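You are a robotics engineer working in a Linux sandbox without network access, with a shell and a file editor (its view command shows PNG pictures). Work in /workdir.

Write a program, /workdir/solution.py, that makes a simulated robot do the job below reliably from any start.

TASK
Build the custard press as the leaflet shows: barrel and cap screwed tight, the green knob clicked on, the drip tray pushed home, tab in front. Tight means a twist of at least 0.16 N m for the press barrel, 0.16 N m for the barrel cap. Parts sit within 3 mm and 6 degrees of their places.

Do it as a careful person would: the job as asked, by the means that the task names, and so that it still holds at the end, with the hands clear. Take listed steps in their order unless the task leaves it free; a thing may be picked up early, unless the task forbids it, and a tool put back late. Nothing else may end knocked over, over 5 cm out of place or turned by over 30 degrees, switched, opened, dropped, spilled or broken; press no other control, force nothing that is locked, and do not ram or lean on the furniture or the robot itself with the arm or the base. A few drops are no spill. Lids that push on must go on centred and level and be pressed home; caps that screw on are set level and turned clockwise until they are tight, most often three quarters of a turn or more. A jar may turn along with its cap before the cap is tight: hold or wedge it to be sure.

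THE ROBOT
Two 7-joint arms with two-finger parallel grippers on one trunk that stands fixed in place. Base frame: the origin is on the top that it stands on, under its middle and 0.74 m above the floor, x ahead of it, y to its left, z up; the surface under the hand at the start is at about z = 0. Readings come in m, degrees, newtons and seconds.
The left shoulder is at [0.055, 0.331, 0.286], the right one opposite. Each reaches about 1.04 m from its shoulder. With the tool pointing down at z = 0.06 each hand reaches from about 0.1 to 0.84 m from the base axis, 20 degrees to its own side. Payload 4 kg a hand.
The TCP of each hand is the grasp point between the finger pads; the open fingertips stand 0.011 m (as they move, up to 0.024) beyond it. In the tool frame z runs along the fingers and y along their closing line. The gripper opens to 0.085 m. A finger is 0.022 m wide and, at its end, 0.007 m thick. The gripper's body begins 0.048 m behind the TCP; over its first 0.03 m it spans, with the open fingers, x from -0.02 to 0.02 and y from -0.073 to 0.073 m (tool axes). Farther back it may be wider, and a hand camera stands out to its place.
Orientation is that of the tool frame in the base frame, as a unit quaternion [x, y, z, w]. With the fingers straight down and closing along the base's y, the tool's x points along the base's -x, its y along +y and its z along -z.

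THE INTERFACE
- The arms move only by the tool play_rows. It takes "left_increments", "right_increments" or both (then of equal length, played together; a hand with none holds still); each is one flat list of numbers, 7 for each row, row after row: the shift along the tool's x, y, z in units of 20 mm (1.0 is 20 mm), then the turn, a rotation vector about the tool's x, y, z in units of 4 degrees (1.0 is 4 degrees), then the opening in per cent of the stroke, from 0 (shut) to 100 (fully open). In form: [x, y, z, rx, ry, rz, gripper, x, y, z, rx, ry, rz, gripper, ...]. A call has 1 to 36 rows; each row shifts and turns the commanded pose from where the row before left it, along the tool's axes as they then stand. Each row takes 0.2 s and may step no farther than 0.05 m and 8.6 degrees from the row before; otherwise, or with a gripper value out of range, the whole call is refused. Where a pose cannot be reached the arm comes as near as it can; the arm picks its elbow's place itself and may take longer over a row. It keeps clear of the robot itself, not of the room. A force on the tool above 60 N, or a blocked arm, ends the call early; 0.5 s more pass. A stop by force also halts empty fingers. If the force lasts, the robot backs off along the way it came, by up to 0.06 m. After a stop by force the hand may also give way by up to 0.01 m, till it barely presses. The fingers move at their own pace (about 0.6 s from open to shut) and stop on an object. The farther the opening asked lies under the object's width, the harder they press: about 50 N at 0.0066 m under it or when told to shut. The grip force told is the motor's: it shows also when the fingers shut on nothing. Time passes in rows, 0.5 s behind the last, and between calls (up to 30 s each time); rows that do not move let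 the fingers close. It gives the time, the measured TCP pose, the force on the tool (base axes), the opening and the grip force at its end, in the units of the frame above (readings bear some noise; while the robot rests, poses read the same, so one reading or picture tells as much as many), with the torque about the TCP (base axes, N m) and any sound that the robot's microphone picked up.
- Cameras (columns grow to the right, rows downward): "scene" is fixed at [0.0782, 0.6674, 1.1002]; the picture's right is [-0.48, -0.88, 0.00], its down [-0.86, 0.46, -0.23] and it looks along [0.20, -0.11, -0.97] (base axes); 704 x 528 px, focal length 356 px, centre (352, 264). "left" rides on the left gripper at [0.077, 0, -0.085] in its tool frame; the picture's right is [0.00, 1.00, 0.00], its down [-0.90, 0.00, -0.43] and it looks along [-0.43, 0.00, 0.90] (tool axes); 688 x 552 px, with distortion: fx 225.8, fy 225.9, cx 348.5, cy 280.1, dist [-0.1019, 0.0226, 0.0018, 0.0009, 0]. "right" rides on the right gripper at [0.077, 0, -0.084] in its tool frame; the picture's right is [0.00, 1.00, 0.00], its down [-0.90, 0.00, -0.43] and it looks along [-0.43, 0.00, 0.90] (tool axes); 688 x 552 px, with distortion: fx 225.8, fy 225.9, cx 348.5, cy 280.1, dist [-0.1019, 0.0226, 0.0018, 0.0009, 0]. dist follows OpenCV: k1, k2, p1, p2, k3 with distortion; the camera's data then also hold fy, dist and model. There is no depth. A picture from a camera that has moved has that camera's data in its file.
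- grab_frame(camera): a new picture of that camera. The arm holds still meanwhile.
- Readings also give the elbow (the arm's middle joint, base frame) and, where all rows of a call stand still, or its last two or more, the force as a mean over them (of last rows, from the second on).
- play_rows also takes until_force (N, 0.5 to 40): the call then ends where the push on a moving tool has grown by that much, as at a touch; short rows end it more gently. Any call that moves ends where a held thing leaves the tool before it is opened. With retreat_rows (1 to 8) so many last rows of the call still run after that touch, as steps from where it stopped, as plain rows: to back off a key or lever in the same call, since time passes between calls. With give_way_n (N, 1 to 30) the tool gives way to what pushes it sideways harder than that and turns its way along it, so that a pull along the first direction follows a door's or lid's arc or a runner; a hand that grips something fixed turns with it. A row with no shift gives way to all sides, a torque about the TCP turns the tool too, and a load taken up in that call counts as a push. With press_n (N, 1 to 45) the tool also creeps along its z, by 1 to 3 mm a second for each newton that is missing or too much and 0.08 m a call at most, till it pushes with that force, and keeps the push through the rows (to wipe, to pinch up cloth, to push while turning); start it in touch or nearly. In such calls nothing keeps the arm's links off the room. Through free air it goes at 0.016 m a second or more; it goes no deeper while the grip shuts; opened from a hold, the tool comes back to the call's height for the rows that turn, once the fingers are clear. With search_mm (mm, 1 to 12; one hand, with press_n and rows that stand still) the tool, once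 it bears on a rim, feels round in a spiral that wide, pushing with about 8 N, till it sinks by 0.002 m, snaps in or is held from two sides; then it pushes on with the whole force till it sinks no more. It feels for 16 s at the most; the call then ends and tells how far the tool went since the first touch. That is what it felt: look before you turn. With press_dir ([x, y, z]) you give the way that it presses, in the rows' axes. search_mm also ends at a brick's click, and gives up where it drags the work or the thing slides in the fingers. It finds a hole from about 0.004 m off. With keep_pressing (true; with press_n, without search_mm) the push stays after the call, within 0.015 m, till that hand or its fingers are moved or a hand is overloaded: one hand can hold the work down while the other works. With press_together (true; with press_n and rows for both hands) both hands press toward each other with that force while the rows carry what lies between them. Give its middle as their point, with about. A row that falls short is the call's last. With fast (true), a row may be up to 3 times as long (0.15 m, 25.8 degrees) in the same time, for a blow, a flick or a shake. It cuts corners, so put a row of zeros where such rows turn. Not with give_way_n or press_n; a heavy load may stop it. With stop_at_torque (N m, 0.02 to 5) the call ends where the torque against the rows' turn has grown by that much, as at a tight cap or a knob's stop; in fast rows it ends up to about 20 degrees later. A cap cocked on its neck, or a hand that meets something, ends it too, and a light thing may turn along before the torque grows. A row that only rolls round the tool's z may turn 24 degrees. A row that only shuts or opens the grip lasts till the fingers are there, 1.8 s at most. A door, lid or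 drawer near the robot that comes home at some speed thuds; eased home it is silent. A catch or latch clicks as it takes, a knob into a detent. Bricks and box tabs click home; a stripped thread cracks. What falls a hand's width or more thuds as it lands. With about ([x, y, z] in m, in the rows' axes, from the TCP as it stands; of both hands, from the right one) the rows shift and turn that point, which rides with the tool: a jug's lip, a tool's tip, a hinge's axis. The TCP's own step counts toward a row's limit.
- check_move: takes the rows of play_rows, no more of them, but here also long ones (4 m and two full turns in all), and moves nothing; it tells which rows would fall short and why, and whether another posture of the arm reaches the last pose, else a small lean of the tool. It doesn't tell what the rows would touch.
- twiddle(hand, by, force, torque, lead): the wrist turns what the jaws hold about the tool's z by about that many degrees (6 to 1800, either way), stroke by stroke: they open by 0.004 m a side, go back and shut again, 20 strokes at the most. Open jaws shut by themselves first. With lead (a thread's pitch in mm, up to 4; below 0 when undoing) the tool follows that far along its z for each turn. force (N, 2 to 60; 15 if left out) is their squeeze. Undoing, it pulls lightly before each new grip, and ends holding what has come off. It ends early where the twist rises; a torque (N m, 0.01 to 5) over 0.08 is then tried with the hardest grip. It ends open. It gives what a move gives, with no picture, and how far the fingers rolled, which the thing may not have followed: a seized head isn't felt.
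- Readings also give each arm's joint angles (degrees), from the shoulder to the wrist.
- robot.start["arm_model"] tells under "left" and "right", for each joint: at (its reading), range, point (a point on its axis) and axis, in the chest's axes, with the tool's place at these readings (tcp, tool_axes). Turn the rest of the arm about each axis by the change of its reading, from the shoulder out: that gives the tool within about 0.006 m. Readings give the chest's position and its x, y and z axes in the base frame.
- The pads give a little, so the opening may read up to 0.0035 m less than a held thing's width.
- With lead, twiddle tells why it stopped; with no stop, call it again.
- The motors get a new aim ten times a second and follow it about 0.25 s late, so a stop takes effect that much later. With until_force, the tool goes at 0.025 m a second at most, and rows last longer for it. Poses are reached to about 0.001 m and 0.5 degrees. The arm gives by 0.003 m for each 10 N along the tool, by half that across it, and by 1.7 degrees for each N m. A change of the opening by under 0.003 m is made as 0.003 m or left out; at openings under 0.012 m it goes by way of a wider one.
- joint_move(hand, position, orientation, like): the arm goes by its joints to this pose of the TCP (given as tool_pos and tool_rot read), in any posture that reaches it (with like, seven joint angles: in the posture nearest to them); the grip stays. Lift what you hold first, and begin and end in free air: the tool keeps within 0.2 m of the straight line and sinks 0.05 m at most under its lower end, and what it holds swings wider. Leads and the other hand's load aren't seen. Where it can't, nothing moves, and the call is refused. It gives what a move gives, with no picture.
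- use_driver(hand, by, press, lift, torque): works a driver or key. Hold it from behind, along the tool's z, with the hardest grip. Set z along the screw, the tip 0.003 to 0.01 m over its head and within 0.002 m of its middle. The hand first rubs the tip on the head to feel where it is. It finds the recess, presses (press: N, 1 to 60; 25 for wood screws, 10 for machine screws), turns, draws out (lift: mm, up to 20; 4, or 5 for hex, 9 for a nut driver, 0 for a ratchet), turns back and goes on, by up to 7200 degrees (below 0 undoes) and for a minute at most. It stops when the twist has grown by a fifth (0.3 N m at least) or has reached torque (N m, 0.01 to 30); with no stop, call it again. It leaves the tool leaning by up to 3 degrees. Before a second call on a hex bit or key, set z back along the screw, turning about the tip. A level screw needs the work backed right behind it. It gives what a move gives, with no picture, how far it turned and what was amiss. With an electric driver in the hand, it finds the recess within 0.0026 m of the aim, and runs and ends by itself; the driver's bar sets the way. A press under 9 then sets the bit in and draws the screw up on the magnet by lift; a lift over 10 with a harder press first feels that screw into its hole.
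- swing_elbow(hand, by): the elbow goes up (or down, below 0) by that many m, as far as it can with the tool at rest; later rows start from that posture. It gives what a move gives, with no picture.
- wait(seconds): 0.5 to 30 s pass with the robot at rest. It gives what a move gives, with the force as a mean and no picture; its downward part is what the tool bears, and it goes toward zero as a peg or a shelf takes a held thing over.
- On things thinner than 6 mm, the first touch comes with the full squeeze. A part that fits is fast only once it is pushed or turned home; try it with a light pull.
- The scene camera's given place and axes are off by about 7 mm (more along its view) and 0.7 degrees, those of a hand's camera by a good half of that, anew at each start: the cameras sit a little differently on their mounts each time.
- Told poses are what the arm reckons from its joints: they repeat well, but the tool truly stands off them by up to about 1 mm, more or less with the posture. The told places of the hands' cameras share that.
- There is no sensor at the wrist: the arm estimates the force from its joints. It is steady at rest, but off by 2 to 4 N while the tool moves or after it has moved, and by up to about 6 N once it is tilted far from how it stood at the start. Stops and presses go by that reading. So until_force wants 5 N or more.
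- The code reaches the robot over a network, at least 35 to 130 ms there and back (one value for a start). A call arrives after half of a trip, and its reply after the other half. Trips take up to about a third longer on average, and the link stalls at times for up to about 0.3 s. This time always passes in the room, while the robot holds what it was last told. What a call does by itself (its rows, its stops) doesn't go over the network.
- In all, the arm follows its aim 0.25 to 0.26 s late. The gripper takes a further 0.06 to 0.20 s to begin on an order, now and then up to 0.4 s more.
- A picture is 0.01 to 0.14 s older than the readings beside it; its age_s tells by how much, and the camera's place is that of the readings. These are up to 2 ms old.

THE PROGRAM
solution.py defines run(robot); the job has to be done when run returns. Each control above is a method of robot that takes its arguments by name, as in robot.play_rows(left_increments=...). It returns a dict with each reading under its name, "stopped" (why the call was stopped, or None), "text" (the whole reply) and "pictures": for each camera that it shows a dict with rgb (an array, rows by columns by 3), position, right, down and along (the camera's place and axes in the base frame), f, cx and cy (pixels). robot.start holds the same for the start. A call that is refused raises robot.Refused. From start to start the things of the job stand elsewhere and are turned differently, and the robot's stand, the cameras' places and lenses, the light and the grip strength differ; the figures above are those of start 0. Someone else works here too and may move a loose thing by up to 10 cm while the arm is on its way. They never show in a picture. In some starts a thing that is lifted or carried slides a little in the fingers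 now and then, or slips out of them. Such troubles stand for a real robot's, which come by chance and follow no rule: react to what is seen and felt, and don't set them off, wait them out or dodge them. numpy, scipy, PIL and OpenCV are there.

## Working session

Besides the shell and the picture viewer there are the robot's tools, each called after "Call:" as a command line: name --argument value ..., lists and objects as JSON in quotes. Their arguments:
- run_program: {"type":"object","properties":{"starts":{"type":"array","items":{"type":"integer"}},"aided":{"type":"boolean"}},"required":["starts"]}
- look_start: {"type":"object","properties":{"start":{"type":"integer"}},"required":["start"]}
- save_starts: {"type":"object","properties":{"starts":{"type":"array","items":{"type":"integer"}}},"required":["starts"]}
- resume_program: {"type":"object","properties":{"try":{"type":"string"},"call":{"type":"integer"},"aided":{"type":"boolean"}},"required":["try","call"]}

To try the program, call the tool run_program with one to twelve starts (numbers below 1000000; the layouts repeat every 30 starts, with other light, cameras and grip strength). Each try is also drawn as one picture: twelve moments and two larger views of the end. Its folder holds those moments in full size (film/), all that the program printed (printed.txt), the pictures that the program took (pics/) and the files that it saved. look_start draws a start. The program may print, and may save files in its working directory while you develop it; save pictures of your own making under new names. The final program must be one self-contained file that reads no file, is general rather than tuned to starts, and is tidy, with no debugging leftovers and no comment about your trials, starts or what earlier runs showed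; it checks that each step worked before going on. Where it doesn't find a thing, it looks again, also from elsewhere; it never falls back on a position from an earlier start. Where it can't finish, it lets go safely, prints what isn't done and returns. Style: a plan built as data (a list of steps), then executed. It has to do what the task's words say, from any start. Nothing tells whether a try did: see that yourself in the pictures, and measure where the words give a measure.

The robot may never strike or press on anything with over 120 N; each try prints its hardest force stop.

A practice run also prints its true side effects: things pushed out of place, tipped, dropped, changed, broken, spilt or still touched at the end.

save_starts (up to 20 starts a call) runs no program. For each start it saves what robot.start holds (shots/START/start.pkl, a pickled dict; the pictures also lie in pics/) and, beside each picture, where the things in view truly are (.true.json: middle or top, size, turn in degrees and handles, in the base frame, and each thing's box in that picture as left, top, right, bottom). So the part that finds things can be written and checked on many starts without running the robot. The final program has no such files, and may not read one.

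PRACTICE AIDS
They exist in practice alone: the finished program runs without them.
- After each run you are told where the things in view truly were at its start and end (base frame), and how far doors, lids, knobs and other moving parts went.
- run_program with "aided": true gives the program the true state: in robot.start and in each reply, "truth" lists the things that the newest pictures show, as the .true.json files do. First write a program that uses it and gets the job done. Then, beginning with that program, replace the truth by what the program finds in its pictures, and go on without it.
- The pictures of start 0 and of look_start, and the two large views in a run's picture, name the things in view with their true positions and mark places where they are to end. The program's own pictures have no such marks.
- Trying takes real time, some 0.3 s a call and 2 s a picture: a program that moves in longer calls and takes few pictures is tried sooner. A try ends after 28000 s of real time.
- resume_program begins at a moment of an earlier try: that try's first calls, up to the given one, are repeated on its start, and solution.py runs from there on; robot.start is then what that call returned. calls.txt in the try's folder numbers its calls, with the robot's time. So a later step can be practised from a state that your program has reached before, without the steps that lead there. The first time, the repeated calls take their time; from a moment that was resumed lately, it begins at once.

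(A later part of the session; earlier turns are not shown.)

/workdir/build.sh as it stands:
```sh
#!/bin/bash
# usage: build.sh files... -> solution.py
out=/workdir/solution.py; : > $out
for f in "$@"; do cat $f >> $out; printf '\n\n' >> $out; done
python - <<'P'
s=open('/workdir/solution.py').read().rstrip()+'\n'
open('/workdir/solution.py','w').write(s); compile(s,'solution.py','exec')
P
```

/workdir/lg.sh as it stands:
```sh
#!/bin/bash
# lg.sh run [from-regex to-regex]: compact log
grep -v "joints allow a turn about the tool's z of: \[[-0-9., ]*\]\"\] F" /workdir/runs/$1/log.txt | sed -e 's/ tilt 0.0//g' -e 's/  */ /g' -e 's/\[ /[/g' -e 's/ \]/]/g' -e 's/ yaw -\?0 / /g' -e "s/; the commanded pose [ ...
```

Call:
run_program --starts '[173,180,181,182,183,184,186,188,189,191,194,196]' --aided false

```text
start 173: the program ran to its end; ended at 1408 s after 724 calls; force stops 0; side effects: none; picture: runs/045_start173/film.png
truly, at the start (base frame, m): press stand middle [0.439, 0.132, 0.037], turned -139.0 degrees; steel nozzle middle [0.253, 0.363, 0.018], turned -116.0 degrees; blue nozzle middle [0.369, 0.264, 0.018], turned 79.0 degrees; seal ring middle [0.46, 0.41, 0.046], turned 45.0 degrees; press piston middle [0.211, 0.224, 0.062], turned 14.0 degrees; portion collar middle [0.147, 0.253, 0.01], turned 123.0 degrees; drip tray middle [0.26, 0.095, 0.018], turned -140.0 degrees; press barrel middle [0.062, 0.118, 0.028], turned 29.0 degrees; barrel cap middle [0.551, 0.291, 0.009], turned 40.0 degrees; palm knob middle [0.583, 0.382, 0.016], turned -51.0 degrees; fried spring roll middle [0.591, 0.668, 0.012], turned -51.0 degrees; nozzle holder middle [0.46, 0.41, 0.023], turned -135.0 degrees; custard press leaflet middle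 [0.615, 0.026, 0.133], turned -134.0 degrees; small cracker sandwich middle [0.672, 0.587, 0.011], turned -130.0 degrees; custard pot middle [0.739, 0.52, 0.015], turned -135.0 degrees; pink snack box right inner wall middle [0.709, 0.705, 0.001], turned to 0.0 degrees (shut 90.0, open 0.0)
truly, at the end (base frame, m): press stand middle [0.439, 0.13, 0.037], turned -138.0 degrees; blue nozzle middle [0.412, 0.073, 0.059], turned 76.0 degrees; press piston middle [0.477, 0.129, 0.15], turned -7.0 degrees; portion collar middle [0.477, 0.13, 0.18], turned 25.0 degrees; drip tray middle [0.472, 0.135, 0.03], turned -138.0 degrees; press barrel middle [0.476, 0.129, 0.114], turned 93.0 degrees; barrel cap middle [0.476, 0.129, 0.161], turned -7.0 degrees; palm knob middle [0.477, 0.129, 0.214], turned -99.0 degrees; brown egg middle [-0.072, -0.233, 0.036], turned 45.0 degrees; brown egg middle [-0.12, -0.281, 0.036], turned 45.0 degrees; brown egg middle [-0.12, -0.185, 0.036], turned 45.0 degrees; brown egg middle [-0.168, -0.233, 0.036], turned 45.0 degrees; egg holder middle [-0.12, -0.233, 0.011], turned -135.0 degrees; long sleeve middle [-0.06, -0.138, 0.03], turned 45.0 degrees; lifting knob middle [0.0, -0.17, 0.018], turned 45.0 degrees; short sleeve middle [-0.016, -0.093, 0.015], turned 45.0 degrees
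truly, parts that move: pink snack box right inner wall turns from 90 (shut) to 0 (open) degrees: 0 at the start, 0 to 0 on the way, 0 at the end; pink snack box right wall top turns from 90 (shut) to 0 (open) degrees: 0 at the start, 0 to 0 on the way, 0 at the end
Trouble: the fingers did not close on the drip tray.
Trouble: the piston slipped out of the fingers.
The custard press is built.

start 180: the program ran to its end; ended at 1072 s after 542 calls; force stops 0; side effects: none; picture: runs/045_start180/film.png
truly, at the start (base frame, m): press stand middle [0.395, 0.535, 0.037], turned -104.0 degrees; steel nozzle middle [0.161, 0.883, 0.018], turned 28.0 degrees; blue nozzle middle [0.085, 0.781, 0.018], turned 164.0 degrees; seal ring middle [0.235, 0.815, 0.046], turned 90.0 degrees; press piston middle [0.275, 0.342, 0.062], turned 84.0 degrees; portion collar middle [0.26, 0.427, 0.01], turned -109.0 degrees; drip tray middle [0.201, 0.604, 0.018], turned 114.0 degrees; press barrel middle [0.171, 0.352, 0.028], turned 68.0 degrees; barrel cap middle [0.435, 0.705, 0.009], turned 97.0 degrees; palm knob middle [0.4, 0.841, 0.016], turned 64.0 degrees; brown egg middle [0.314, -0.016, 0.036], turned 90.0 degrees; lifting knob middle [0.32, 0.08, 0.018], turned 90.0 degrees; brown egg middle [0.314, -0.084, 0.036], turned 90.0 degrees; nozzle holder middle [0.235, 0.815, 0.023], turned -90.0 degrees; brown egg middle [0.246, -0.016, 0.036], turned 90.0 degrees; long sleeve middle [0.255, 0.06, 0.03], turned 90.0 degrees
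truly, at the end (base frame, m): press stand middle [0.395, 0.535, 0.037], turned -106.0 degrees; blue nozzle middle [0.404, 0.471, 0.059], turned 100.0 degrees; press piston middle [0.427, 0.555, 0.15], turned 28.0 degrees; portion collar middle [0.427, 0.555, 0.18], turned 166.0 degrees; drip tray middle [0.42, 0.557, 0.03], turned -106.0 degrees; press barrel middle [0.426, 0.555, 0.114], turned 175.0 degrees; barrel cap middle [0.426, 0.555, 0.161], turned 42.0 degrees; palm knob middle [0.427, 0.555, 0.214], turned 8.0 degrees; long sleeve middle [0.255, 0.06, 0.03], turned 90.0 degrees; short sleeve middle [0.255, 0.123, 0.015], turned 90.0 degrees; lifting knob middle [0.32, 0.08, 0.018], turned 90.0 degrees; brown egg middle [0.246, -0.016, 0.036], turned 90.0 degrees; brown egg middle [0.314, -0.016, 0.036], turned 90.0 degrees; egg holder middle [0.28, -0.05, 0.011], turned -90.0 degrees; brown egg middle [0.246, -0.084, 0.036], turned 90.0 degrees; brown egg middle [0.314, -0.084, 0.036], turned 90.0 degrees
truly, parts that move: pink snack box right inner wall turns from 90 (shut) to 0 (open) degrees: 0 at the start, 0 to 0 on the way, 0 at the end; pink snack box right wall top turns from 90 (shut) to 0 (open) degrees: 0 at the start, 0 to 0 on the way, 0 at the end; pink snack box right outer wall turns from 90 (shut) to 0 (open) degrees: -0 at the start, -0 to -0 on the way, -0 at the end; pink snack box right front ear turns from 90 (shut) to 0 (open) degrees: -0 at the start, -0 to -0 on the way, -0 at the end
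The custard press is built.

start 181: the program ran to its end; ended at 1047 s after 553 calls; force stops 0; side effects: none; picture: runs/045_start181/film.png
truly, at the start (base frame, m): press stand middle [0.245, 0.473, 0.037], turned 0.0 degrees; steel nozzle middle [0.152, 0.702, 0.018], turned -46.0 degrees; blue nozzle middle [0.085, 0.565, 0.018], turned -93.0 degrees; seal ring middle [0.235, 0.715, 0.046], turned 90.0 degrees; press piston middle [0.337, 0.208, 0.062], turned 59.0 degrees; portion collar middle [0.378, 0.453, 0.01], turned -115.0 degrees; drip tray middle [0.244, 0.325, 0.018], turned -94.0 degrees; press barrel middle [0.141, 0.214, 0.048], turned 88.0 degrees; barrel cap middle [0.373, 0.629, 0.009], turned -161.0 degrees; palm knob middle [0.338, 0.746, 0.016], turned 88.0 degrees; lifting knob middle [0.32, -0.02, 0.018], turned 90.0 degrees; brown egg middle [0.314, -0.116, 0.036], turned 90.0 degrees; long sleeve middle [0.255, -0.04, 0.03], turned 90.0 degrees; short sleeve middle [0.255, 0.023, 0.015], turned 90.0 degrees; brown egg middle [0.246, -0.116, 0.036], turned 90.0 degrees; brown egg middle [0.314, -0.184, 0.036], turned 90.0 degrees
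truly, at the end (base frame, m): press stand middle [0.245, 0.473, 0.037], turned -1.0 degrees; blue nozzle middle [0.305, 0.497, 0.059], turned -93.0 degrees; press piston middle [0.218, 0.499, 0.15], turned 58.0 degrees; portion collar middle [0.218, 0.498, 0.18], turned -116.0 degrees; drip tray middle [0.218, 0.492, 0.03], turned -1.0 degrees; press barrel middle [0.218, 0.498, 0.114], turned 98.0 degrees; barrel cap middle [0.218, 0.498, 0.161], turned -165.0 degrees; palm knob middle [0.218, 0.499, 0.214], turned 86.0 degrees; short sleeve middle [0.255, 0.023, 0.015], turned 90.0 degrees; long sleeve middle [0.255, -0.04, 0.03], turned 90.0 degrees; lifting knob middle [0.32, -0.02, 0.018], turned 90.0 degrees; brown egg middle [0.246, -0.116, 0.036], turned 90.0 degrees
truly, parts that move: pink snack box right inner wall turns from 90 (shut) to 0 (open) degrees: 0 at the start, 0 to 0 on the way, 0 at the end; pink snack box right wall top turns from 90 (shut) to 0 (open) degrees: 0 at the start, 0 to 0 on the way, 0 at the end
The custard press is built.

start 182: the program ran to its end; ended at 1024 s after 542 calls; force stops 0; side effects: none; picture: runs/045_start182/film.png
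truly, at the start (base frame, m): press stand middle [0.329, 0.243, 0.037], turned 141.0 degrees; steel nozzle middle [0.572, 0.224, 0.018], turned -56.0 degrees; blue nozzle middle [0.376, 0.584, 0.018], turned -59.0 degrees; seal ring middle [0.47, 0.413, 0.046], turned 45.0 degrees; press piston middle [0.103, 0.029, 0.062], turned -112.0 degrees; portion collar middle [0.385, 0.098, 0.01], turned -135.0 degrees; drip tray middle [0.179, 0.148, 0.018], turned -31.0 degrees; press barrel middle [0.27, 0.078, 0.048], turned 46.0 degrees; barrel cap middle [0.49, 0.287, 0.009], turned 31.0 degrees; palm knob middle [0.608, 0.365, 0.016], turned 72.0 degrees; custard press leaflet middle [0.484, -0.068, 0.133], turned -130.0 degrees; nozzle holder middle [0.47, 0.413, 0.023], turned -135.0 degrees; fried spring roll middle [0.591, 0.668, 0.012], turned -51.0 degrees; small cracker sandwich middle [0.672, 0.587, 0.011], turned -130.0 degrees; custard pot middle [0.739, 0.52, 0.015], turned -135.0 degrees; pink snack box right inner wall middle [0.709, 0.705, 0.001], turned to 0.0 degrees (shut 90.0, open 0.0)
truly, at the end (base frame, m): press stand middle [0.329, 0.243, 0.037], turned 141.0 degrees; blue nozzle middle [0.268, 0.26, 0.059], turned -76.0 degrees; press piston middle [0.335, 0.207, 0.15], turned -111.0 degrees; portion collar middle [0.335, 0.206, 0.18], turned 6.0 degrees; drip tray middle [0.34, 0.211, 0.03], turned 141.0 degrees; press barrel middle [0.335, 0.207, 0.114], turned -172.0 degrees; barrel cap middle [0.335, 0.207, 0.161], turned -58.0 degrees; palm knob middle [0.335, 0.207, 0.214], turned -37.0 degrees; brown egg middle [-0.072, -0.233, 0.036], turned 45.0 degrees; brown egg middle [-0.12, -0.281, 0.036], turned 45.0 degrees; brown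 egg middle [-0.12, -0.185, 0.036], turned 45.0 degrees; brown egg middle [-0.168, -0.233, 0.036], turned 45.0 degrees; egg holder middle [-0.12, -0.233, 0.011], turned -135.0 degrees; long sleeve middle [-0.06, -0.138, 0.03], turned 45.0 degrees; lifting knob middle [0.0, -0.17, 0.018], turned 45.0 degrees; short sleeve middle [-0.016, -0.093, 0.015], turned 45.0 degrees
truly, parts that move: pink snack box right inner wall turns from 90 (shut) to 0 (open) degrees: 0 at the start, 0 to 0 on the way, 0 at the end
Trouble: stopped (left hand): the held thing left the tool; the commanded pose is now the measured one.
The custard press is built.

start 183: the program ran to its end; ended at 1055 s after 539 calls; force stops 0; side effects: none; picture: runs/045_start183/film.png
truly, at the start (base frame, m): press stand middle [0.277, 0.597, 0.037], turned -90.0 degrees; steel nozzle middle [0.419, 0.866, 0.018], turned -2.0 degrees; blue nozzle middle [0.126, 0.56, 0.018], turned 11.0 degrees; seal ring middle [0.127, 0.776, 0.046], turned 97.0 degrees; press piston middle [0.451, 0.439, 0.062], turned 0.0 degrees; portion collar middle [0.394, 0.551, 0.01], turned -138.0 degrees; drip tray middle [0.241, 0.435, 0.018], turned -56.0 degrees; press barrel middle [0.308, 0.32, 0.048], turned 103.0 degrees; barrel cap middle [0.419, 0.691, 0.009], turned 74.0 degrees; palm knob middle [0.41, 0.797, 0.016], turned 99.0 degrees; lifting knob middle [0.32, 0.08, 0.018], turned 90.0 degrees; nozzle holder middle [0.127, 0.776, 0.023], turned -83.0 degrees; brown egg middle [0.314, -0.016, 0.036], turned 90.0 degrees; long sleeve middle [0.255, 0.06, 0.03], turned 90.0 degrees; brown egg middle [0.314, -0.084, 0.036], turned 90.0 degrees; short sleeve middle [0.255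, 0.123, 0.015], turned 90.0 degrees
truly, at the end (base frame, m): press stand middle [0.276, 0.597, 0.037], turned -91.0 degrees; blue nozzle middle [0.3, 0.537, 0.059], turned -79.0 degrees; press piston middle [0.302, 0.624, 0.15], turned -31.0 degrees; portion collar middle [0.301, 0.624, 0.18], turned -139.0 degrees; drip tray middle [0.295, 0.623, 0.03], turned -91.0 degrees; press barrel middle [0.301, 0.624, 0.114], turned 11.0 degrees; barrel cap middle [0.301, 0.624, 0.161], turned 43.0 degrees; palm knob middle [0.302, 0.624, 0.214], turned 68.0 degrees; long sleeve middle [0.255, 0.06, 0.03], turned 90.0 degrees; short sleeve middle [0.255, 0.123, 0.015], turned 90.0 degrees; lifting knob middle [0.32, 0.08, 0.018], turned 90.0 degrees; brown egg middle [0.246, -0.016, 0.036], turned 90.0 degrees; brown egg middle [0.314, -0.016, 0.036], turned 90.0 degrees; egg holder middle [0.28, -0.05, 0.011], turned -90.0 degrees; brown egg middle [0.246, -0.084, 0.036], turned 90.0 degrees; brown egg middle [0.314, -0.084, 0.036], turned 90.0 degrees
truly, parts that move: pink snack box right inner wall turns from 90 (shut) to 0 (open) degrees: 0 at the start, 0 to 0 on the way, 0 at the end
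Trouble: stopped in row 2 (left hand): the held thing left the tool; the commanded pose is now the measured one.
The custard press is built.

start 184: the program ran to its end; ended at 1027 s after 549 calls; force stops 0; side effects: none; picture: runs/045_start184/film.png
truly, at the start (base frame, m): press stand middle [0.4, 0.493, 0.037], turned 88.0 degrees; steel nozzle middle [0.19, 0.511, 0.018], turned 72.0 degrees; blue nozzle middle [0.11, 0.667, 0.018], turned 178.0 degrees; seal ring middle [0.238, 0.705, 0.046], turned 91.0 degrees; press piston middle [0.409, 0.361, 0.062], turned 175.0 degrees; portion collar middle [0.473, 0.357, 0.01], turned 23.0 degrees; drip tray middle [0.189, 0.382, 0.018], turned 124.0 degrees; press barrel middle [0.318, 0.302, 0.048], turned 124.0 degrees; barrel cap middle [0.352, 0.643, 0.009], turned 128.0 degrees; palm knob middle [0.443, 0.693, 0.016], turned -29.0 degrees; lifting knob middle [0.32, -0.02, 0.018], turned 90.0 degrees; long sleeve middle [0.255, -0.04, 0.03], turned 90.0 degrees; brown egg middle [0.314, -0.116, 0.036], turned 90.0 degrees; short sleeve middle [0.255, 0.023, 0.015], turned 90.0 degrees; brown egg middle [0.246, -0.116, 0.036], turned 90.0 degrees; nozzle holder middle [0.238, 0.705, 0.023], turned -89.0 degrees
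truly, at the end (base frame, m): press stand middle [0.4, 0.493, 0.037], turned 87.0 degrees; blue nozzle middle [0.378, 0.553, 0.059], turned -95.0 degrees; press piston middle [0.374, 0.467, 0.15], turned -98.0 degrees; portion collar middle [0.374, 0.467, 0.18], turned 111.0 degrees; drip tray middle [0.381, 0.467, 0.03], turned 87.0 degrees; press barrel middle [0.374, 0.467, 0.114], turned -148.0 degrees; barrel cap middle [0.374, 0.467, 0.161], turned -6.0 degrees; palm knob middle [0.374, 0.467, 0.214], turned 58.0 degrees; short sleeve middle [0.255, 0.023, 0.015], turned 90.0 degrees; long sleeve middle [0.255, -0.04, 0.03], turned 90.0 degrees; lifting knob middle [0.32, -0.02, 0.018], turned 90.0 degrees; brown egg middle [0.246, -0.116, 0.036], turned 90.0 degrees
truly, parts that move: pink snack box right inner wall turns from 90 (shut) to 0 (open) degrees: 0 at the start, 0 to 0 on the way, 0 at the end; pink snack box right wall top turns from 90 (shut) to 0 (open) degrees: 0 at the start, 0 to 0 on the way, 0 at the end; pink snack box right back ear turns from 90 (shut) to 0 (open) degrees: 0 at the start, 0 to 0 on the way, 0 at the end
Trouble: stopped (left hand): the held thing left the tool; the commanded pose is now the measured one.
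Trouble: the steel nozzle is not between the fingers.
The custard press is built.

start 186: the program ran to its end; ended at 1013 s after 509 calls; force stops 0; side effects: none; picture: runs/045_start186/film.png
truly, at the start (base frame, m): press stand middle [0.279, 0.306, 0.037], turned 140.0 degrees; steel nozzle middle [0.623, 0.34, 0.018], turned -38.0 degrees; blue nozzle middle [0.365, 0.452, 0.018], turned -135.0 degrees; seal ring middle [0.46, 0.41, 0.046], turned 45.0 degrees; press piston middle [0.475, 0.124, 0.062], turned 175.0 degrees; portion collar middle [0.414, 0.196, 0.01], turned -167.0 degrees; drip tray middle [0.171, 0.151, 0.018], turned -116.0 degrees; press barrel middle [0.202, 0.034, 0.048], turned 36.0 degrees; barrel cap middle [0.487, 0.302, 0.009], turned -139.0 degrees; palm knob middle [0.551, 0.214, 0.016], turned -151.0 degrees; custard press leaflet middle [0.596, 0.007, 0.133], turned -131.0 degrees; nozzle holder middle [0.46, 0.41, 0.023], turned -135.0 degrees; fried spring roll middle [0.59, 0.668, 0.012], turned -51.0 degrees
truly, at the end (base frame, m): press stand middle [0.28, 0.306, 0.037], turned 139.0 degrees; blue nozzle middle [0.219, 0.326, 0.059], turned -137.0 degrees; press piston middle [0.284, 0.27, 0.15], turned 79.0 degrees; portion collar middle [0.284, 0.27, 0.18], turned -27.0 degrees; drip tray middle [0.29, 0.276, 0.03], turned 140.0 degrees; press barrel middle [0.283, 0.269, 0.114], turned 176.0 degrees; barrel cap middle [0.283, 0.269, 0.161], turned -1.0 degrees; palm knob middle [0.284, 0.27, 0.214], turned 108.0 degrees; brown egg middle [-0.072, -0.233, 0.036], turned 45.0 degrees; brown egg middle [-0.12, -0.281, 0.036], turned 45.0 degrees; brown egg middle [-0.12, -0.185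, 0.036], turned 45.0 degrees; brown egg middle [-0.168, -0.233, 0.036], turned 45.0 degrees; egg holder middle [-0.12, -0.233, 0.011], turned -135.0 degrees; long sleeve middle [-0.06, -0.138, 0.03], turned 45.0 degrees; lifting knob middle [0.0, -0.17, 0.018], turned 45.0 degrees; short sleeve middle [-0.016, -0.093, 0.015], turned 45.0 degrees
The custard press is built.

start 188: the program ran to its end; ended at 1041 s after 557 calls; force stops 0; side effects: none; picture: runs/045_start188/film.png
truly, at the start (base frame, m): press stand middle [0.286, 0.505, 0.037], turned -94.0 degrees; steel nozzle middle [0.421, 0.708, 0.018], turned 23.0 degrees; blue nozzle middle [0.423, 0.495, 0.018], turned 23.0 degrees; seal ring middle [0.11, 0.687, 0.046], turned 65.0 degrees; press piston middle [0.328, 0.349, 0.062], turned 156.0 degrees; portion collar middle [0.208, 0.173, 0.01], turned -123.0 degrees; drip tray middle [0.234, 0.338, 0.018], turned -87.0 degrees; press barrel middle [0.323, 0.205, 0.048], turned 90.0 degrees; barrel cap middle [0.267, 0.652, 0.009], turned 74.0 degrees; palm knob middle [0.348, 0.703, 0.016], turned 71.0 degrees; nozzle holder middle [0.11, 0.687, 0.023], turned -115.0 degrees; lifting knob middle [0.32, -0.02, 0.018], turned 90.0 degrees; long sleeve middle [0.255, -0.04, 0.03], turned 90.0 degrees; brown egg middle [0.314, -0.116, 0.036], turned 90.0 degrees; short sleeve middle [0.255, 0.023, 0.015], turned 90.0 degrees; brown egg middle [0.246, -0.116, 0.036], turned 90.0 degrees
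truly, at the end (base frame, m): press stand middle [0.286, 0.505, 0.037], turned -94.0 degrees; blue nozzle middle [0.307, 0.444, 0.059], turned 86.0 degrees; press piston middle [0.313, 0.53, 0.15], turned -173.0 degrees; portion collar middle [0.313, 0.53, 0.18], turned -138.0 degrees; drip tray middle [0.306, 0.531, 0.03], turned -94.0 degrees; press barrel middle [0.313, 0.53, 0.114], turned -143.0 degrees; barrel cap middle [0.313, 0.53, 0.161], turned -20.0 degrees; palm knob middle [0.313, 0.53, 0.214], turned 27.0 degrees; short sleeve middle [0.255, 0.023, 0.015], turned 90.0 degrees; long sleeve middle [0.255, -0.04, 0.03], turned 90.0 degrees; lifting knob middle [0.32, -0.02, 0.018], turned 90.0 degrees; brown egg middle [0.246, -0.116, 0.036], turned 90.0 degrees
truly, parts that move: pink snack box right inner wall turns from 90 (shut) to 0 (open) degrees: 0 at the start, 0 to 0 on the way, 0 at the end; pink snack box right wall top turns from 90 (shut) to 0 (open) degrees: 0 at the start, 0 to 0 on the way, 0 at the end
Trouble: there is no room to take the drip tray this way.
The custard press is built.

start 189: the program ran to its end; ended at 1010 s after 542 calls; force stops 0; side effects: none; picture: runs/045_start189/film.png
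truly, at the start (base frame, m): press stand middle [0.448, 0.136, 0.037], turned 29.0 degrees; steel nozzle middle [0.297, 0.505, 0.018], turned 12.0 degrees; blue nozzle middle [0.211, 0.34, 0.018], turned 158.0 degrees; seal ring middle [0.39, 0.439, 0.046], turned 23.0 degrees; press piston middle [0.332, 0.259, 0.062], turned -4.0 degrees; portion collar middle [0.249, 0.065, 0.01], turned 35.0 degrees; drip tray middle [0.164, 0.178, 0.018], turned -139.0 degrees; press barrel middle [0.172, -0.039, 0.048], turned 51.0 degrees; barrel cap middle [0.539, 0.274, 0.009], turned 27.0 degrees; palm knob middle [0.477, 0.365, 0.016], turned 74.0 degrees; nozzle holder middle [0.39, 0.439, 0.023], turned -157.0 degrees; custard press leaflet middle [0.628, 0.018, 0.133], turned -135.0 degrees; fried spring roll middle [0.591, 0.668, 0.012], turned -51.0 degrees; small cracker sandwich middle [0.672, 0.587, 0.011], turned -130.0 degrees
truly, at the end (base frame, m): press stand middle [0.448, 0.137, 0.037], turned 29.0 degrees; blue nozzle middle [0.487, 0.187, 0.059], turned 107.0 degrees; press piston middle [0.413, 0.146, 0.15], turned -117.0 degrees; portion collar middle [0.413, 0.146, 0.18], turned 83.0 degrees; drip tray middle [0.416, 0.14, 0.03], turned 29.0 degrees; press barrel middle [0.412, 0.146, 0.114], turned 80.0 degrees; barrel cap middle [0.412, 0.146, 0.161], turned 56.0 degrees; palm knob middle [0.413, 0.146, 0.214], turned 107.0 degrees; brown egg middle [-0.072, -0.233, 0.036], turned 45.0 degrees; brown egg middle [-0.12, -0.281, 0.036], turned 45.0 degrees; brown egg middle [-0.12, -0.185, 0.036], turned 45.0 degrees; brown egg middle [-0.168, -0.233, 0.036], turned 45.0 degrees; egg holder middle [-0.12, -0.233, 0.011], turned -135.0 degrees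; long sleeve middle [-0.06, -0.138, 0.03], turned 45.0 degrees; lifting knob middle [0.0, -0.17, 0.018], turned 45.0 degrees; short sleeve middle [-0.016, -0.093, 0.015], turned 45.0 degrees
truly, parts that move: pink snack box right inner wall turns from 90 (shut) to 0 (open) degrees: 0 at the start, 0 to 0 on the way, 0 at the end; pink snack box right wall top turns from 90 (shut) to 0 (open) degrees: 0 at the start, 0 to 0 on the way, 0 at the end
The custard press is built.

start 191: the program ran to its end; ended at 1032 s after 511 calls; force stops 0; side effects: none; picture: runs/045_start191/film.png
truly, at the start (base frame, m): press stand middle [0.405, 0.14, 0.037], turned 8.0 degrees; steel nozzle middle [0.461, 0.561, 0.018], turned 98.0 degrees; blue nozzle middle [0.361, 0.596, 0.018], turned 57.0 degrees; seal ring middle [0.199, 0.405, 0.046], turned 102.0 degrees; press piston middle [0.321, -0.047, 0.062], turned 56.0 degrees; portion collar middle [0.332, 0.288, 0.01], turned 33.0 degrees; drip tray middle [0.134, 0.152, 0.018], turned -122.0 degrees; press barrel middle [0.193, 0.03, 0.048], turned 82.0 degrees; barrel cap middle [0.442, 0.401, 0.009], turned 121.0 degrees; palm knob middle [0.364, 0.503, 0.016], turned -90.0 degrees; custard pot middle [0.355, 0.79, 0.015], turned -90.0 degrees; short sleeve middle [0.255, -0.177, 0.015], turned 90.0 degrees; lifting knob middle [0.32, -0.22, 0.018], turned 90.0 degrees; small cracker sandwich middle [0.26, 0.79, 0.011], turned -85.0 degrees; long sleeve middle [0.255, -0.24, 0.03], turned 90.0 degrees; nozzle holder middle [0.199, 0.405, 0.023], turned -78.0 degrees
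truly, at the end (base frame, m): press stand middle [0.405, 0.14, 0.037], turned 8.0 degrees; blue nozzle middle [0.46, 0.173, 0.059], turned 7.0 degrees; press piston middle [0.375, 0.161, 0.15], turned -40.0 degrees; portion collar middle [0.375, 0.161, 0.18], turned 52.0 degrees; drip tray middle [0.375, 0.154, 0.03], turned 8.0 degrees; press barrel middle [0.375, 0.161, 0.114], turned 101.0 degrees; barrel cap middle [0.375, 0.161, 0.161], turned 129.0 degrees; palm knob middle [0.375, 0.161, 0.214], turned -83.0 degrees; nozzle holder middle [0.199, 0.405, 0.023], turned -78.0 degrees; fried spring roll middle [0.145, 0.79, 0.012], turned -6.0 degrees
truly, parts that move: pink snack box right inner wall turns from 90 (shut) to 0 (open) degrees: 0 at the start, 0 to 0 on the way, 0 at the end; pink snack box right wall top turns from 90 (shut) to 0 (open) degrees: 0 at the start, 0 to 0 on the way, 0 at the end; pink snack box right outer wall turns from 90 (shut) to 0 (open) degrees: -0 at the start, -0 to -0 on the way, -0 at the end; pink snack box right front ear turns from 90 (shut) to 0 (open) degrees: -0 at the start, -0 to -0 on the way, -0 at the end; pink snack box right back ear turns from 90 (shut) to 0 (open) degrees: 0 at the start, 0 to 0 on the way, 0 at the end
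The custard press is built.

start 194: the program ran to its end; ended at 1404 s after 756 calls; force stops 0; side effects: none; picture: runs/045_start194/film.png
truly, at the start (base frame, m): press stand middle [0.235, 0.463, 0.037], turned 175.0 degrees; steel nozzle middle [0.119, 0.789, 0.016], turned -79.0 degrees; blue nozzle middle [0.358, 0.633, 0.018], turned 94.0 degrees; seal ring middle [0.171, 0.667, 0.046], turned 101.0 degrees; press piston middle [0.162, 0.316, 0.062], turned 84.0 degrees; portion collar middle [0.356, 0.348, 0.01], turned -84.0 degrees; drip tray middle [0.257, 0.314, 0.018], turned -111.0 degrees; press barrel middle [0.103, 0.209, 0.028], turned 95.0 degrees; barrel cap middle [0.271, 0.632, 0.009], turned 89.0 degrees; palm knob middle [0.325, 0.743, 0.016], turned 86.0 degrees; lifting knob middle [0.27, -0.07, 0.018], turned 90.0 degrees; short sleeve middle [0.205, -0.027, 0.015], turned 90.0 degrees; long sleeve middle [0.205, -0.09, 0.03], turned 90.0 degrees; brown egg middle [0.264, -0.166, 0.036], turned 90.0 degrees; nozzle holder middle [0.171, 0.667, 0.023], turned -78.0 degrees; brown egg middle [0.196, -0.166, 0.036], turned 90.0 degrees
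truly, at the end (base frame, m): press stand middle [0.235, 0.463, 0.037], turned 175.0 degrees; blue nozzle middle [0.174, 0.443, 0.059], turned 53.0 degrees; press piston middle [0.26, 0.437, 0.15], turned 19.0 degrees; portion collar middle [0.26, 0.436, 0.18], turned -40.0 degrees; drip tray middle [0.26, 0.443, 0.03], turned 175.0 degrees; press barrel middle [0.26, 0.436, 0.114], turned 124.0 degrees; barrel cap middle [0.26, 0.436, 0.161], turned -14.0 degrees; palm knob middle [0.26, 0.437, 0.214], turned -60.0 degrees; short sleeve middle [0.205, -0.027, 0.015], turned 90.0 degrees; lifting knob middle [0.27, -0.07, 0.018], turned 90.0 degrees; long sleeve middle [0.205, -0.09, 0.03], turned 90.0 degrees; brown egg middle [0.196, -0.234, 0.036], turned 90.0 degrees; brown egg middle [0.196, -0.166, 0.036], turned 90.0 degrees
truly, parts that move: pink snack box right inner wall turns from 90 (shut) to 0 (open) degrees: 0 at the start, 0 to 0 on the way, 0 at the end; pink snack box right wall top turns from 90 (shut) to 0 (open) degrees: 0 at the start, 0 to 0 on the way, 0 at the end; pink snack box right front ear turns from 90 (shut) to 0 (open) degrees: -0 at the start, -0 to -0 on the way, -0 at the end; pink snack box right outer wall turns from 90 (shut) to 0 (open) degrees: -0 at the start, -0 to -0 on the way, -0 at the end; pink snack box right lid wing turns from 90 (shut) to 0 (open) degrees: 0 at the start, 0 to 0 on the way, 0 at the end
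Trouble: the drip tray slipped out of the fingers.
Trouble: the blue nozzle is not between the fingers.
Trouble: the blue nozzle cannot be fitted in this grip.
The custard press is built.

start 196: the program ran to its end; ended at 1034 s after 544 calls; force stops 0; side effects: none; picture: runs/045_start196/film.png
truly, at the start (base frame, m): press stand middle [0.326, 0.209, 0.037], turned -136.0 degrees; steel nozzle middle [0.21, 0.318, 0.018], turned 105.0 degrees; blue nozzle middle [0.586, 0.435, 0.018], turned 102.0 degrees; seal ring middle [0.418, 0.432, 0.046], turned 66.0 degrees; press piston middle [0.185, -0.018, 0.062], turned -170.0 degrees; portion collar middle [0.381, 0.111, 0.01], turned 30.0 degrees; drip tray middle [0.275, 0.028, 0.018], turned -126.0 degrees; press barrel middle [0.099, 0.08, 0.028], turned -4.0 degrees; barrel cap middle [0.551, 0.276, 0.009], turned 39.0 degrees; palm knob middle [0.523, 0.383, 0.016], turned -21.0 degrees; custard press leaflet middle [0.581, 0.019, 0.133], turned -129.0 degrees; nozzle holder middle [0.418, 0.432, 0.023], turned -114.0 degrees; fried spring roll middle [0.59, 0.668, 0.012], turned -51.0 degrees
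truly, at the end (base frame, m): press stand middle [0.327, 0.209, 0.037], turned -136.0 degrees; blue nozzle middle [0.301, 0.151, 0.059], turned 65.0 degrees; press piston middle [0.363, 0.209, 0.15], turned 174.0 degrees; portion collar middle [0.364, 0.209, 0.18], turned 25.0 degrees; drip tray middle [0.359, 0.214, 0.03], turned -136.0 degrees; press barrel middle [0.363, 0.21, 0.114], turned 45.0 degrees; barrel cap middle [0.363, 0.21, 0.161], turned 34.0 degrees; palm knob middle [0.363, 0.209, 0.214], turned -157.0 degrees; brown egg middle [-0.072, -0.233, 0.036], turned 45.0 degrees; brown egg middle [-0.12, -0.281, 0.036], turned 45.0 degrees; brown egg middle [-0.12, -0.185, 0.036], turned 45.0 degrees; brown egg middle [-0.168, -0.233, 0.036], turned 45.0 degrees; egg holder middle [-0.12, -0.233, 0.011], turned -135.0 degrees; long sleeve middle [-0.06, -0.138, 0.03], turned 45.0 degrees; lifting knob middle [0.0, -0.17, 0.018], turned 45.0 degrees; short sleeve middle [-0.016, -0.093, 0.015], turned 45.0 degrees
truly, parts that move: pink snack box right inner wall turns from 90 (shut) to 0 (open) degrees: 0 at the start, 0 to 0 on the way, 0 at the end; pink snack box right wall top turns from 90 (shut) to 0 (open) degrees: 0 at the start, 0 to 0 on the way, 0 at the end
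Trouble: the steel nozzle is not between the fingers.
The custard press is built.
```

```bash
cd /workdir; cp -r src dev/src_ctx12_b; ./build.sh src/[1-8]0*.py; cp solution.py dev/final_045.py; for r in runs/045_*; do r=${r#runs/}; echo "== $r"; ./lg.sh $r | grep -E "!!|locate .* False|confirm .* False|short by|search_mm|dislodge|make_room|refresh|press_from_above" | grep -vE "!! (assemble|pick|set_down|insert) " | cut -c1-170; done
```

```text
== 045_start173
[85 p18 165s] !! grasp the fingers did not close on the drip tray
[408 p83 744s] dislodge piston
[422 p85 804s] locate piston -> False 
[422 p85 804s] refresh 
[468 p95 868s] confirm piston -> False q 0.00 moved [0. 0.]
[527 p108 995s] !! REFUSED joint_move it found no way there; nothing moved [12.1 48.4 -3. 121.6 -49.7 69.5 -10.2]
[529 p108 997s] !! REFUSED joint_move it found no way there; nothing moved [13.1 34. -1.5 120.8 -47.6 80.5 -21.2]
== 045_start180
== 045_start181
== 045_start182
== 045_start183
== 045_start184
[164 p35 269s] confirm steel nozzle -> False q 0.00 moved [0. 0.]
[164 p35 269s] !! grasp the steel nozzle is not between the fingers
== 045_start186
== 045_start188
[81 p17 155s] !! grasp there is no room to take the drip tray this way
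== 045_start189
== 045_start191
[74 p16 151s] confirm barrel -> False q 0.03 moved [0. 0.]
[356 p73 692s] . play_rows {'press_n': 8, 'search_mm': 4} ['the left tool went since the first touch: [-0.0005, 0.0002, -0.0004]'] F [0.7 -1.7 7.3]
== 045_start194
[198 p41 341s] locate steel nozzle -> False 
[198 p41 341s] refresh 
[244 p51 401s] confirm steel nozzle -> False q 0.16 moved [0. 0.]
[304 p65 498s] confirm blue nozzle -> False q 0.00 moved [0. 0.]
[304 p65 498s] !! grasp the blue nozzle is not between the fingers
== 045_start196
[137 p29 230s] confirm steel nozzle -> False q 0.00 moved [0. 0.]
[137 p29 230s] !! grasp the steel nozzle is not between the fingers
[318 p65 486s] !! REFUSED joint_move it found no way there; nothing moved [0.7 17.9 -1. 108.5 -21.6 69.5 -45.4]
[320 p65 487s] !! REFUSED joint_move it found no way there; nothing moved [0.7 17.8 -1. 108.4 -21.6 69.7 -45.4]
```

View /workdir/runs/045_start194/film.png

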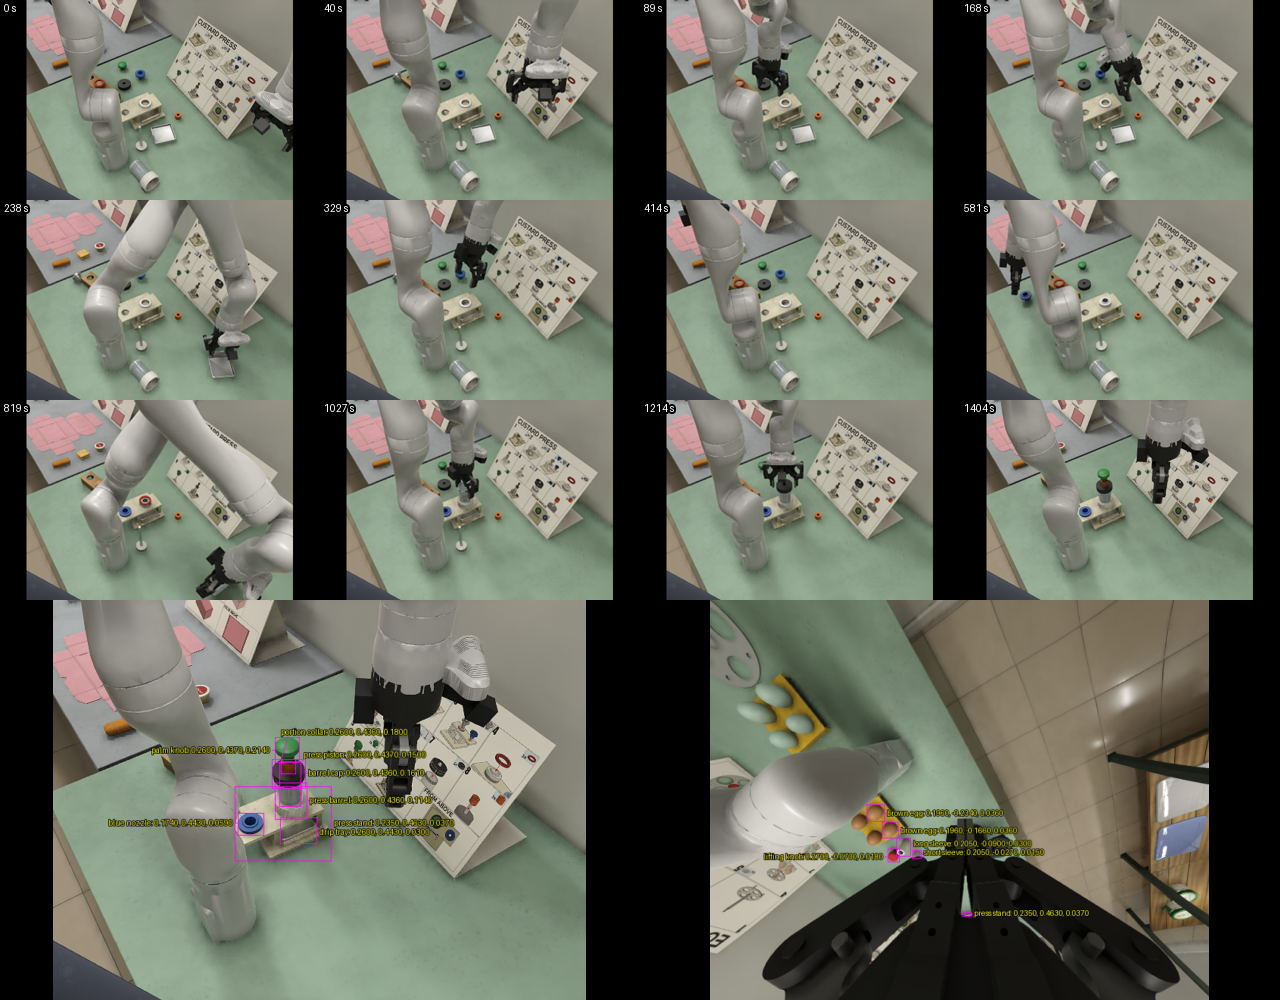

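```bash
cd /workdir; ./lg.sh 045_start173 | sed -n '/find drip tray/,/recover/p' | head -16; echo ...;  ./lg.sh 045_start173 | sed -n '/assemble piston/,/check piston/p' | cut -c1-170; echo =====; ./lg.sh 045_start194 | sed -n '/assemble steel/,/check blue/p' | cut -c1-170 | head -60
```

```text
[66 p14 106s] find drip tray
[74 p16 142s] sightings drip tray -> 0.53 [262.7 95. 0.] yaw 130 | 0.09 [403.8 -2.8 0.] yaw 136
[74 p16 142s] locate drip tray -> True [262.7 95. 0.] yaw 130
[74 p16 142s] pick drip tray
[78 p17 157s] confirm drip tray -> True q 0.46 moved [0.3 -0.1]
[81 p18 161s] confirm drip tray -> True q 0.36 moved [0.2 -0.2]
[85 p18 165s] !! grasp the fingers did not close on the drip tray
[85 p18 165s] !! pick the fingers did not close on the drip tray
[85 p18 165s] !! assemble the fingers did not close on the drip tray
[85 p18 165s] recover 
[87 p18 168s] find drip tray
[95 p20 178s] sightings drip tray -> 0.68 [261.3 92.9 0.] yaw -141 | 0.09 [401.9 -8.1 0.] yaw -44
[95 p20 178s] locate drip tray -> True [261.3 92.9 0.] yaw -141
[95 p20 178s] pick drip tray
[107 p23 195s] grasp drip tray -> cost 0.4 lean 0/0 w 32.1 held [42.3 0.6 43.8]
[109 p24 197s] inspect -> q 0.84 took [-0. 0. 0.] p0.0 at [187. -111.3 30.3] 
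...
[375 p76 695s] assemble piston
[375 p76 695s] find piston
[383 p78 703s] sightings piston -> 0.74 [211.6 223.5 0.] | 0.19 [220.3 242.3 22.2] tilt 98.0 yaw 64
[383 p78 703s] locate piston -> True [211.6 223.5 0.] yaw -0
[383 p78 703s] pick piston
[392 p81 716s] grasp piston -> cost 1.6 lean 15/15 w 9.9 held [27.7 -0. 116.8]
[393 p81 718s] . play_rows {} ['stopped in row 6: the held thing left the tool'] F [-2.1 -0.4 -0.2]
[393 p81 718s] !! pick the piston slipped out of the fingers
[393 p81 718s] !! assemble the piston slipped out of the fingers
[393 p81 718s] recover 
[399 p81 734s] assemble piston
[399 p81 734s] find piston
[408 p83 744s] sightings piston -> 0.39 [366.4 160.2 35.2] tilt 98.0 yaw 131 | 0.20 [517.5 132.6 35.2] tilt 98.0 yaw -55
[408 p83 744s] locate piston -> True [366.4 160.2 35.2] tilt 98.0 yaw 131
[408 p83 744s] dislodge piston
[408 p83 744s] shove piston -> cost 1.3 from [408.6 144.7 52.4] by [-90.1 -52. 0.] lean 15
[414 p83 794s] find piston
[422 p85 804s] sightings piston -> 0.16 [152. 231.3 0.] | 0.10 [164.8 229.5 22.2] tilt 98.0 yaw 122
[422 p85 804s] locate piston -> False 
[422 p85 804s] refresh 
[422 p85 804s] survey 
[468 p95 868s] confirm piston -> False q 0.00 moved [0. 0.]
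[468 p95 868s] sightings piston -> 0.46 [174.2 222.4 22.2] tilt 98.0 yaw -1 | 0.18 [156.3 222.9 22.2] tilt 98.0 yaw 176
[468 p95 868s] sightings piston -> 0.46 [174.2 222.4 22.2] tilt 98.0 yaw -1 | 0.18 [156.3 222.9 22.2] tilt 98.0 yaw 176
[480 p97 892s] sightings piston -> 0.57 [173.7 221.8 22.2] tilt 98.0 yaw 1 | 0.08 [162.1 217. 0.]
[480 p97 892s] locate piston -> True [173.7 221.8 22.2] tilt 98.0 yaw 1
[480 p97 892s] pick piston
[492 p100 934s] grasp piston -> cost 14.1 lean 30/105 w 9.9 held [54.1 0.6 7.4]
[494 p101 936s] inspect -> q 0.87 took [-0. -0. 0.] p-0.0 at [169.9 -265.8 51.6] tilt 97.9 
[494 p101 936s] set_down 
[498 p102 945s] inspect -> q 0.49 0.68 took [-0. -0.1 -0.] p-0.0 at [280.2 -33.1 86.4] tilt 98.2 
[501 p102 953s] . play_rows {'until_force': 6} ["stopped in row 7: FORCE's line, as far along as the tool got"] F [-0.7 -0.7 1.2]
[503 p102 956s] find piston
[511 p104 966s] sightings piston -> 0.54 [233.6 -20.6 22.2] tilt 98.0 yaw -125 | 0.12 [242.3 -7.6 22.2] tilt 98.0 yaw 56
[511 p104 966s] locate piston -> True [233.6 -20.6 22.2] tilt 98.0 yaw -125
[511 p104 966s] pick piston
[523 p107 992s] grasp piston -> cost 6.4 lean 33/65 w 9.6 held [49.7 0.4 39.4]
[525 p108 994s] inspect -> q 0.75 took [-0. -0. 0.] p-0.0 at [281. -44. 52.6] tilt 98.0 
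[525 p108 994s] set_down 
[527 p108 995s] !! REFUSED joint_move it found no way there; nothing moved [12.1 48.4 -3. 121.6 -49.7 69.5 -10.2]
[529 p108 997s] !! REFUSED joint_move it found no way there; nothing moved [13.1 34. -1.5 120.8 -47.6 80.5 -21.2]
[533 p109 1011s] inspect -> q 0.74 took [-0. -0. -0.] p-0.1 at [269.3 -123.3 63.8] tilt 0.1 
[536 p109 1018s] . play_rows {'until_force': 6} ["stopped in row 7: FORCE's line, as far along as the tool got"] F [0.7 2.3 -1.2]
[538 p109 1022s] find piston
[547 p111 1036s] sightings piston -> 0.79 [190.8 49.5 0.] | 0.16 [187.2 38. 22.2] tilt 98.0 yaw -105
[547 p111 1036s] locate piston -> True [190.8 49.5 0.] yaw -0
[547 p111 1036s] pick piston
[559 p114 1052s] grasp piston -> cost 0.0 lean 0/0 w 9.6 held [0.2 -0.1 120.6]
[561 p115 1054s] inspect -> q 0.85 took [0. 0. 0.] p0.0 at [269.4 -124.9 30.3] 
[561 p115 1054s] insert piston
[565 p116 1062s] inspect -> q 0.70 took [-0. 0. -0.] p-0.1 at [0.5 -0.4 191.7] tilt 0.2 
[565 p116 1062s] confirm stand -> True q 0.80 moved [0.4 -1.4]
[567 p117 1064s] inspect -> q 0.74 took [-0. 0. 0.] p-0.0 at [0.2 0.1 166.4] tilt 0.2 
[573 p117 1077s] . play_rows {'until_force': 6} ["stopped in row 5: FORCE's line, as far along as the tool got"] F [-0.9 0.5 0.]
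[573 p117 1077s] insert piston -> [0.5 -0.4 91.7] tilt 0.2
[574 p117 1080s] press -> [0.2 0.5 91.6]
[575 p117 1084s] press -> [0.1 0.8 91.6] tilt 0.1
[576 p117 1088s] press -> [-0.1 1.6 91.6] tilt 0.3
[577 p117 1091s] press -> [-0.2 1.7 91.5] tilt 0.3
[588 p119 1108s] check piston q 0.57 [-0.6 0.3 87.4] q 0.58 [-0.3 0.4 88.5] tilt 0.5 MB 233
=====
[189 p39 327s] assemble steel nozzle
[189 p39 327s] find steel nozzle
[198 p41 341s] sightings steel nozzle -> 0.11 [663. -117. 6.8] tilt 58.0 yaw 132 | 0.11 [545.2 -166.1 6.8] tilt 58.0 yaw -139
[198 p41 341s] locate steel nozzle -> False 
[198 p41 341s] refresh 
[198 p41 341s] survey 
[244 p51 401s] confirm steel nozzle -> False q 0.16 moved [0. 0.]
[244 p51 401s] sightings steel nozzle -> 0.45 [124.1 773.8 6.8] tilt 58.0 yaw 106 | 0.20 [117.9 791.5 36.] tilt 180.0 yaw -180
[244 p51 401s] sightings steel nozzle -> 0.45 [124.1 773.8 6.8] tilt 58.0 yaw 106 | 0.20 [117.9 791.5 36.] tilt 180.0 yaw -180
[252 p53 423s] sightings steel nozzle -> 0.61 [123.6 774.3 6.8] tilt 58.0 yaw 106 | 0.21 [114.2 805.7 0.]
[252 p53 423s] locate steel nozzle -> True [123.6 774.3 6.8] tilt 58.0 yaw 106
[252 p53 423s] pick steel nozzle
[264 p56 441s] grasp steel nozzle -> cost 5.3 lean 24/35 w 46.2 held [-17.9 -0.4 41.4]
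[266 p57 443s] inspect -> q 0.86 took [-0. 0. 0.] p0.0 at [164.5 -325.2 37.1] tilt 57.8 
[266 p57 443s] insert steel nozzle
[271 p58 454s] inspect -> q 0.85 took [-0. -0. 0.] p-0.0 at [0.2 0.7 103.8] tilt 0.1 
[273 p59 456s] inspect -> q 0.87 took [-0. 0. 0.] p0.0 at [0.1 0.4 79.2] tilt 0.1 
[278 p59 463s] insert steel nozzle -> [-0. -0. 51.3] tilt 0.4
[289 p61 479s] check steel nozzle q 0.84 [-0.3 -0.8 49.4] q 0.84 [-0.4 -0.6 49.4] tilt 0.4 MB 228
[289 p61 479s] assemble blue nozzle
[289 p61 479s] find blue nozzle
[297 p63 488s] sightings blue nozzle -> 0.73 [358.4 633.6 0.] | 0.21 [347.2 662.2 6.8] tilt 58.0 yaw -69
[297 p63 488s] locate blue nozzle -> True [358.4 633.6 0.] yaw -0
[297 p63 488s] pick blue nozzle
[304 p65 498s] confirm blue nozzle -> False q 0.00 moved [0. 0.]
[304 p65 498s] !! grasp the blue nozzle is not between the fingers
[304 p65 498s] !! pick the blue nozzle is not between the fingers
[304 p65 498s] !! assemble the blue nozzle is not between the fingers
[304 p65 498s] recover 
[306 p65 502s] assemble blue nozzle
[306 p65 502s] find blue nozzle
[314 p67 511s] sightings blue nozzle -> 0.68 [393.2 566.7 6.8] tilt 58.0 yaw -63 | 0.14 [407.8 555.5 36.] tilt 180.0 yaw 180
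[314 p67 511s] locate blue nozzle -> True [393.2 566.7 6.8] tilt 58.0 yaw -63
[314 p67 511s] pick blue nozzle
[327 p70 537s] grasp blue nozzle -> cost 7.9 lean 43/15 w 45.9 held [8. -0.2 45.4]
[329 p71 539s] inspect -> q 0.89 took [-0. 0. 0.] p0.0 at [-121.5 -141.4 37.4] tilt 58.0 
[329 p71 539s] insert blue nozzle
[334 p72 550s] inspect -> q 0.19 0.68 took [-3. -0. 5.2] p-8.4 at [90.1 4.9 91.6] tilt 8.2 
[334 p72 550s] !! insert the blue nozzle cannot be fitted in this grip
[334 p72 550s] !! assemble the blue nozzle cannot be fitted in this grip
[334 p72 550s] recover 
[335 p72 553s] set_down 
[340 p73 559s] inspect -> q 0.64 0.64 took [0. 0. 0.] p0.0 at [252.7 -242.2 64.4] tilt 0.2 
[343 p73 567s] . play_rows {'until_force': 6} ["stopped in row 8: FORCE's line, as far along as the tool got"] F [1.9 -0.9 0.3]
[345 p73 570s] assemble blue nozzle
[345 p73 570s] find blue nozzle
[353 p75 578s] sightings blue nozzle -> 0.74 [28.1 698.7 0.] | 0.20 [9.2 723.6 6.8] tilt 58.0 yaw -54
[353 p75 578s] locate blue nozzle -> True [28.1 698.7 0.] yaw 0
[353 p75 578s] pick blue nozzle
[365 p78 593s] grasp blue nozzle -> cost 5.1 lean 15/15 w 46.9 held [8.8 -0.2 46.]
[367 p79 594s] inspect -> q 0.87 took [-0. -0. 0.] p-0.0 at [253.1 -242.2 30.1] 
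[367 p79 594s] insert blue nozzle
[371 p80 600s] inspect -> q 0.74 took [0. 0. 0.] p-0.0 at [85.9 0.2 95.7] tilt 0.1 
[373 p81 602s] inspect -> q 0.75 took [-0. -0. 0.] p-0.0 at [86.3 -0.4 71.] tilt 0.1 
[378 p81 609s] insert blue nozzle -> [86.1 0.5 43.2] tilt 0.1
[388 p83 619s] check blue nozzle q 0.77 [85.8 0.3 41.] q 0.77 [85.7 -0. 41.] tilt 0.6 MB 228
```

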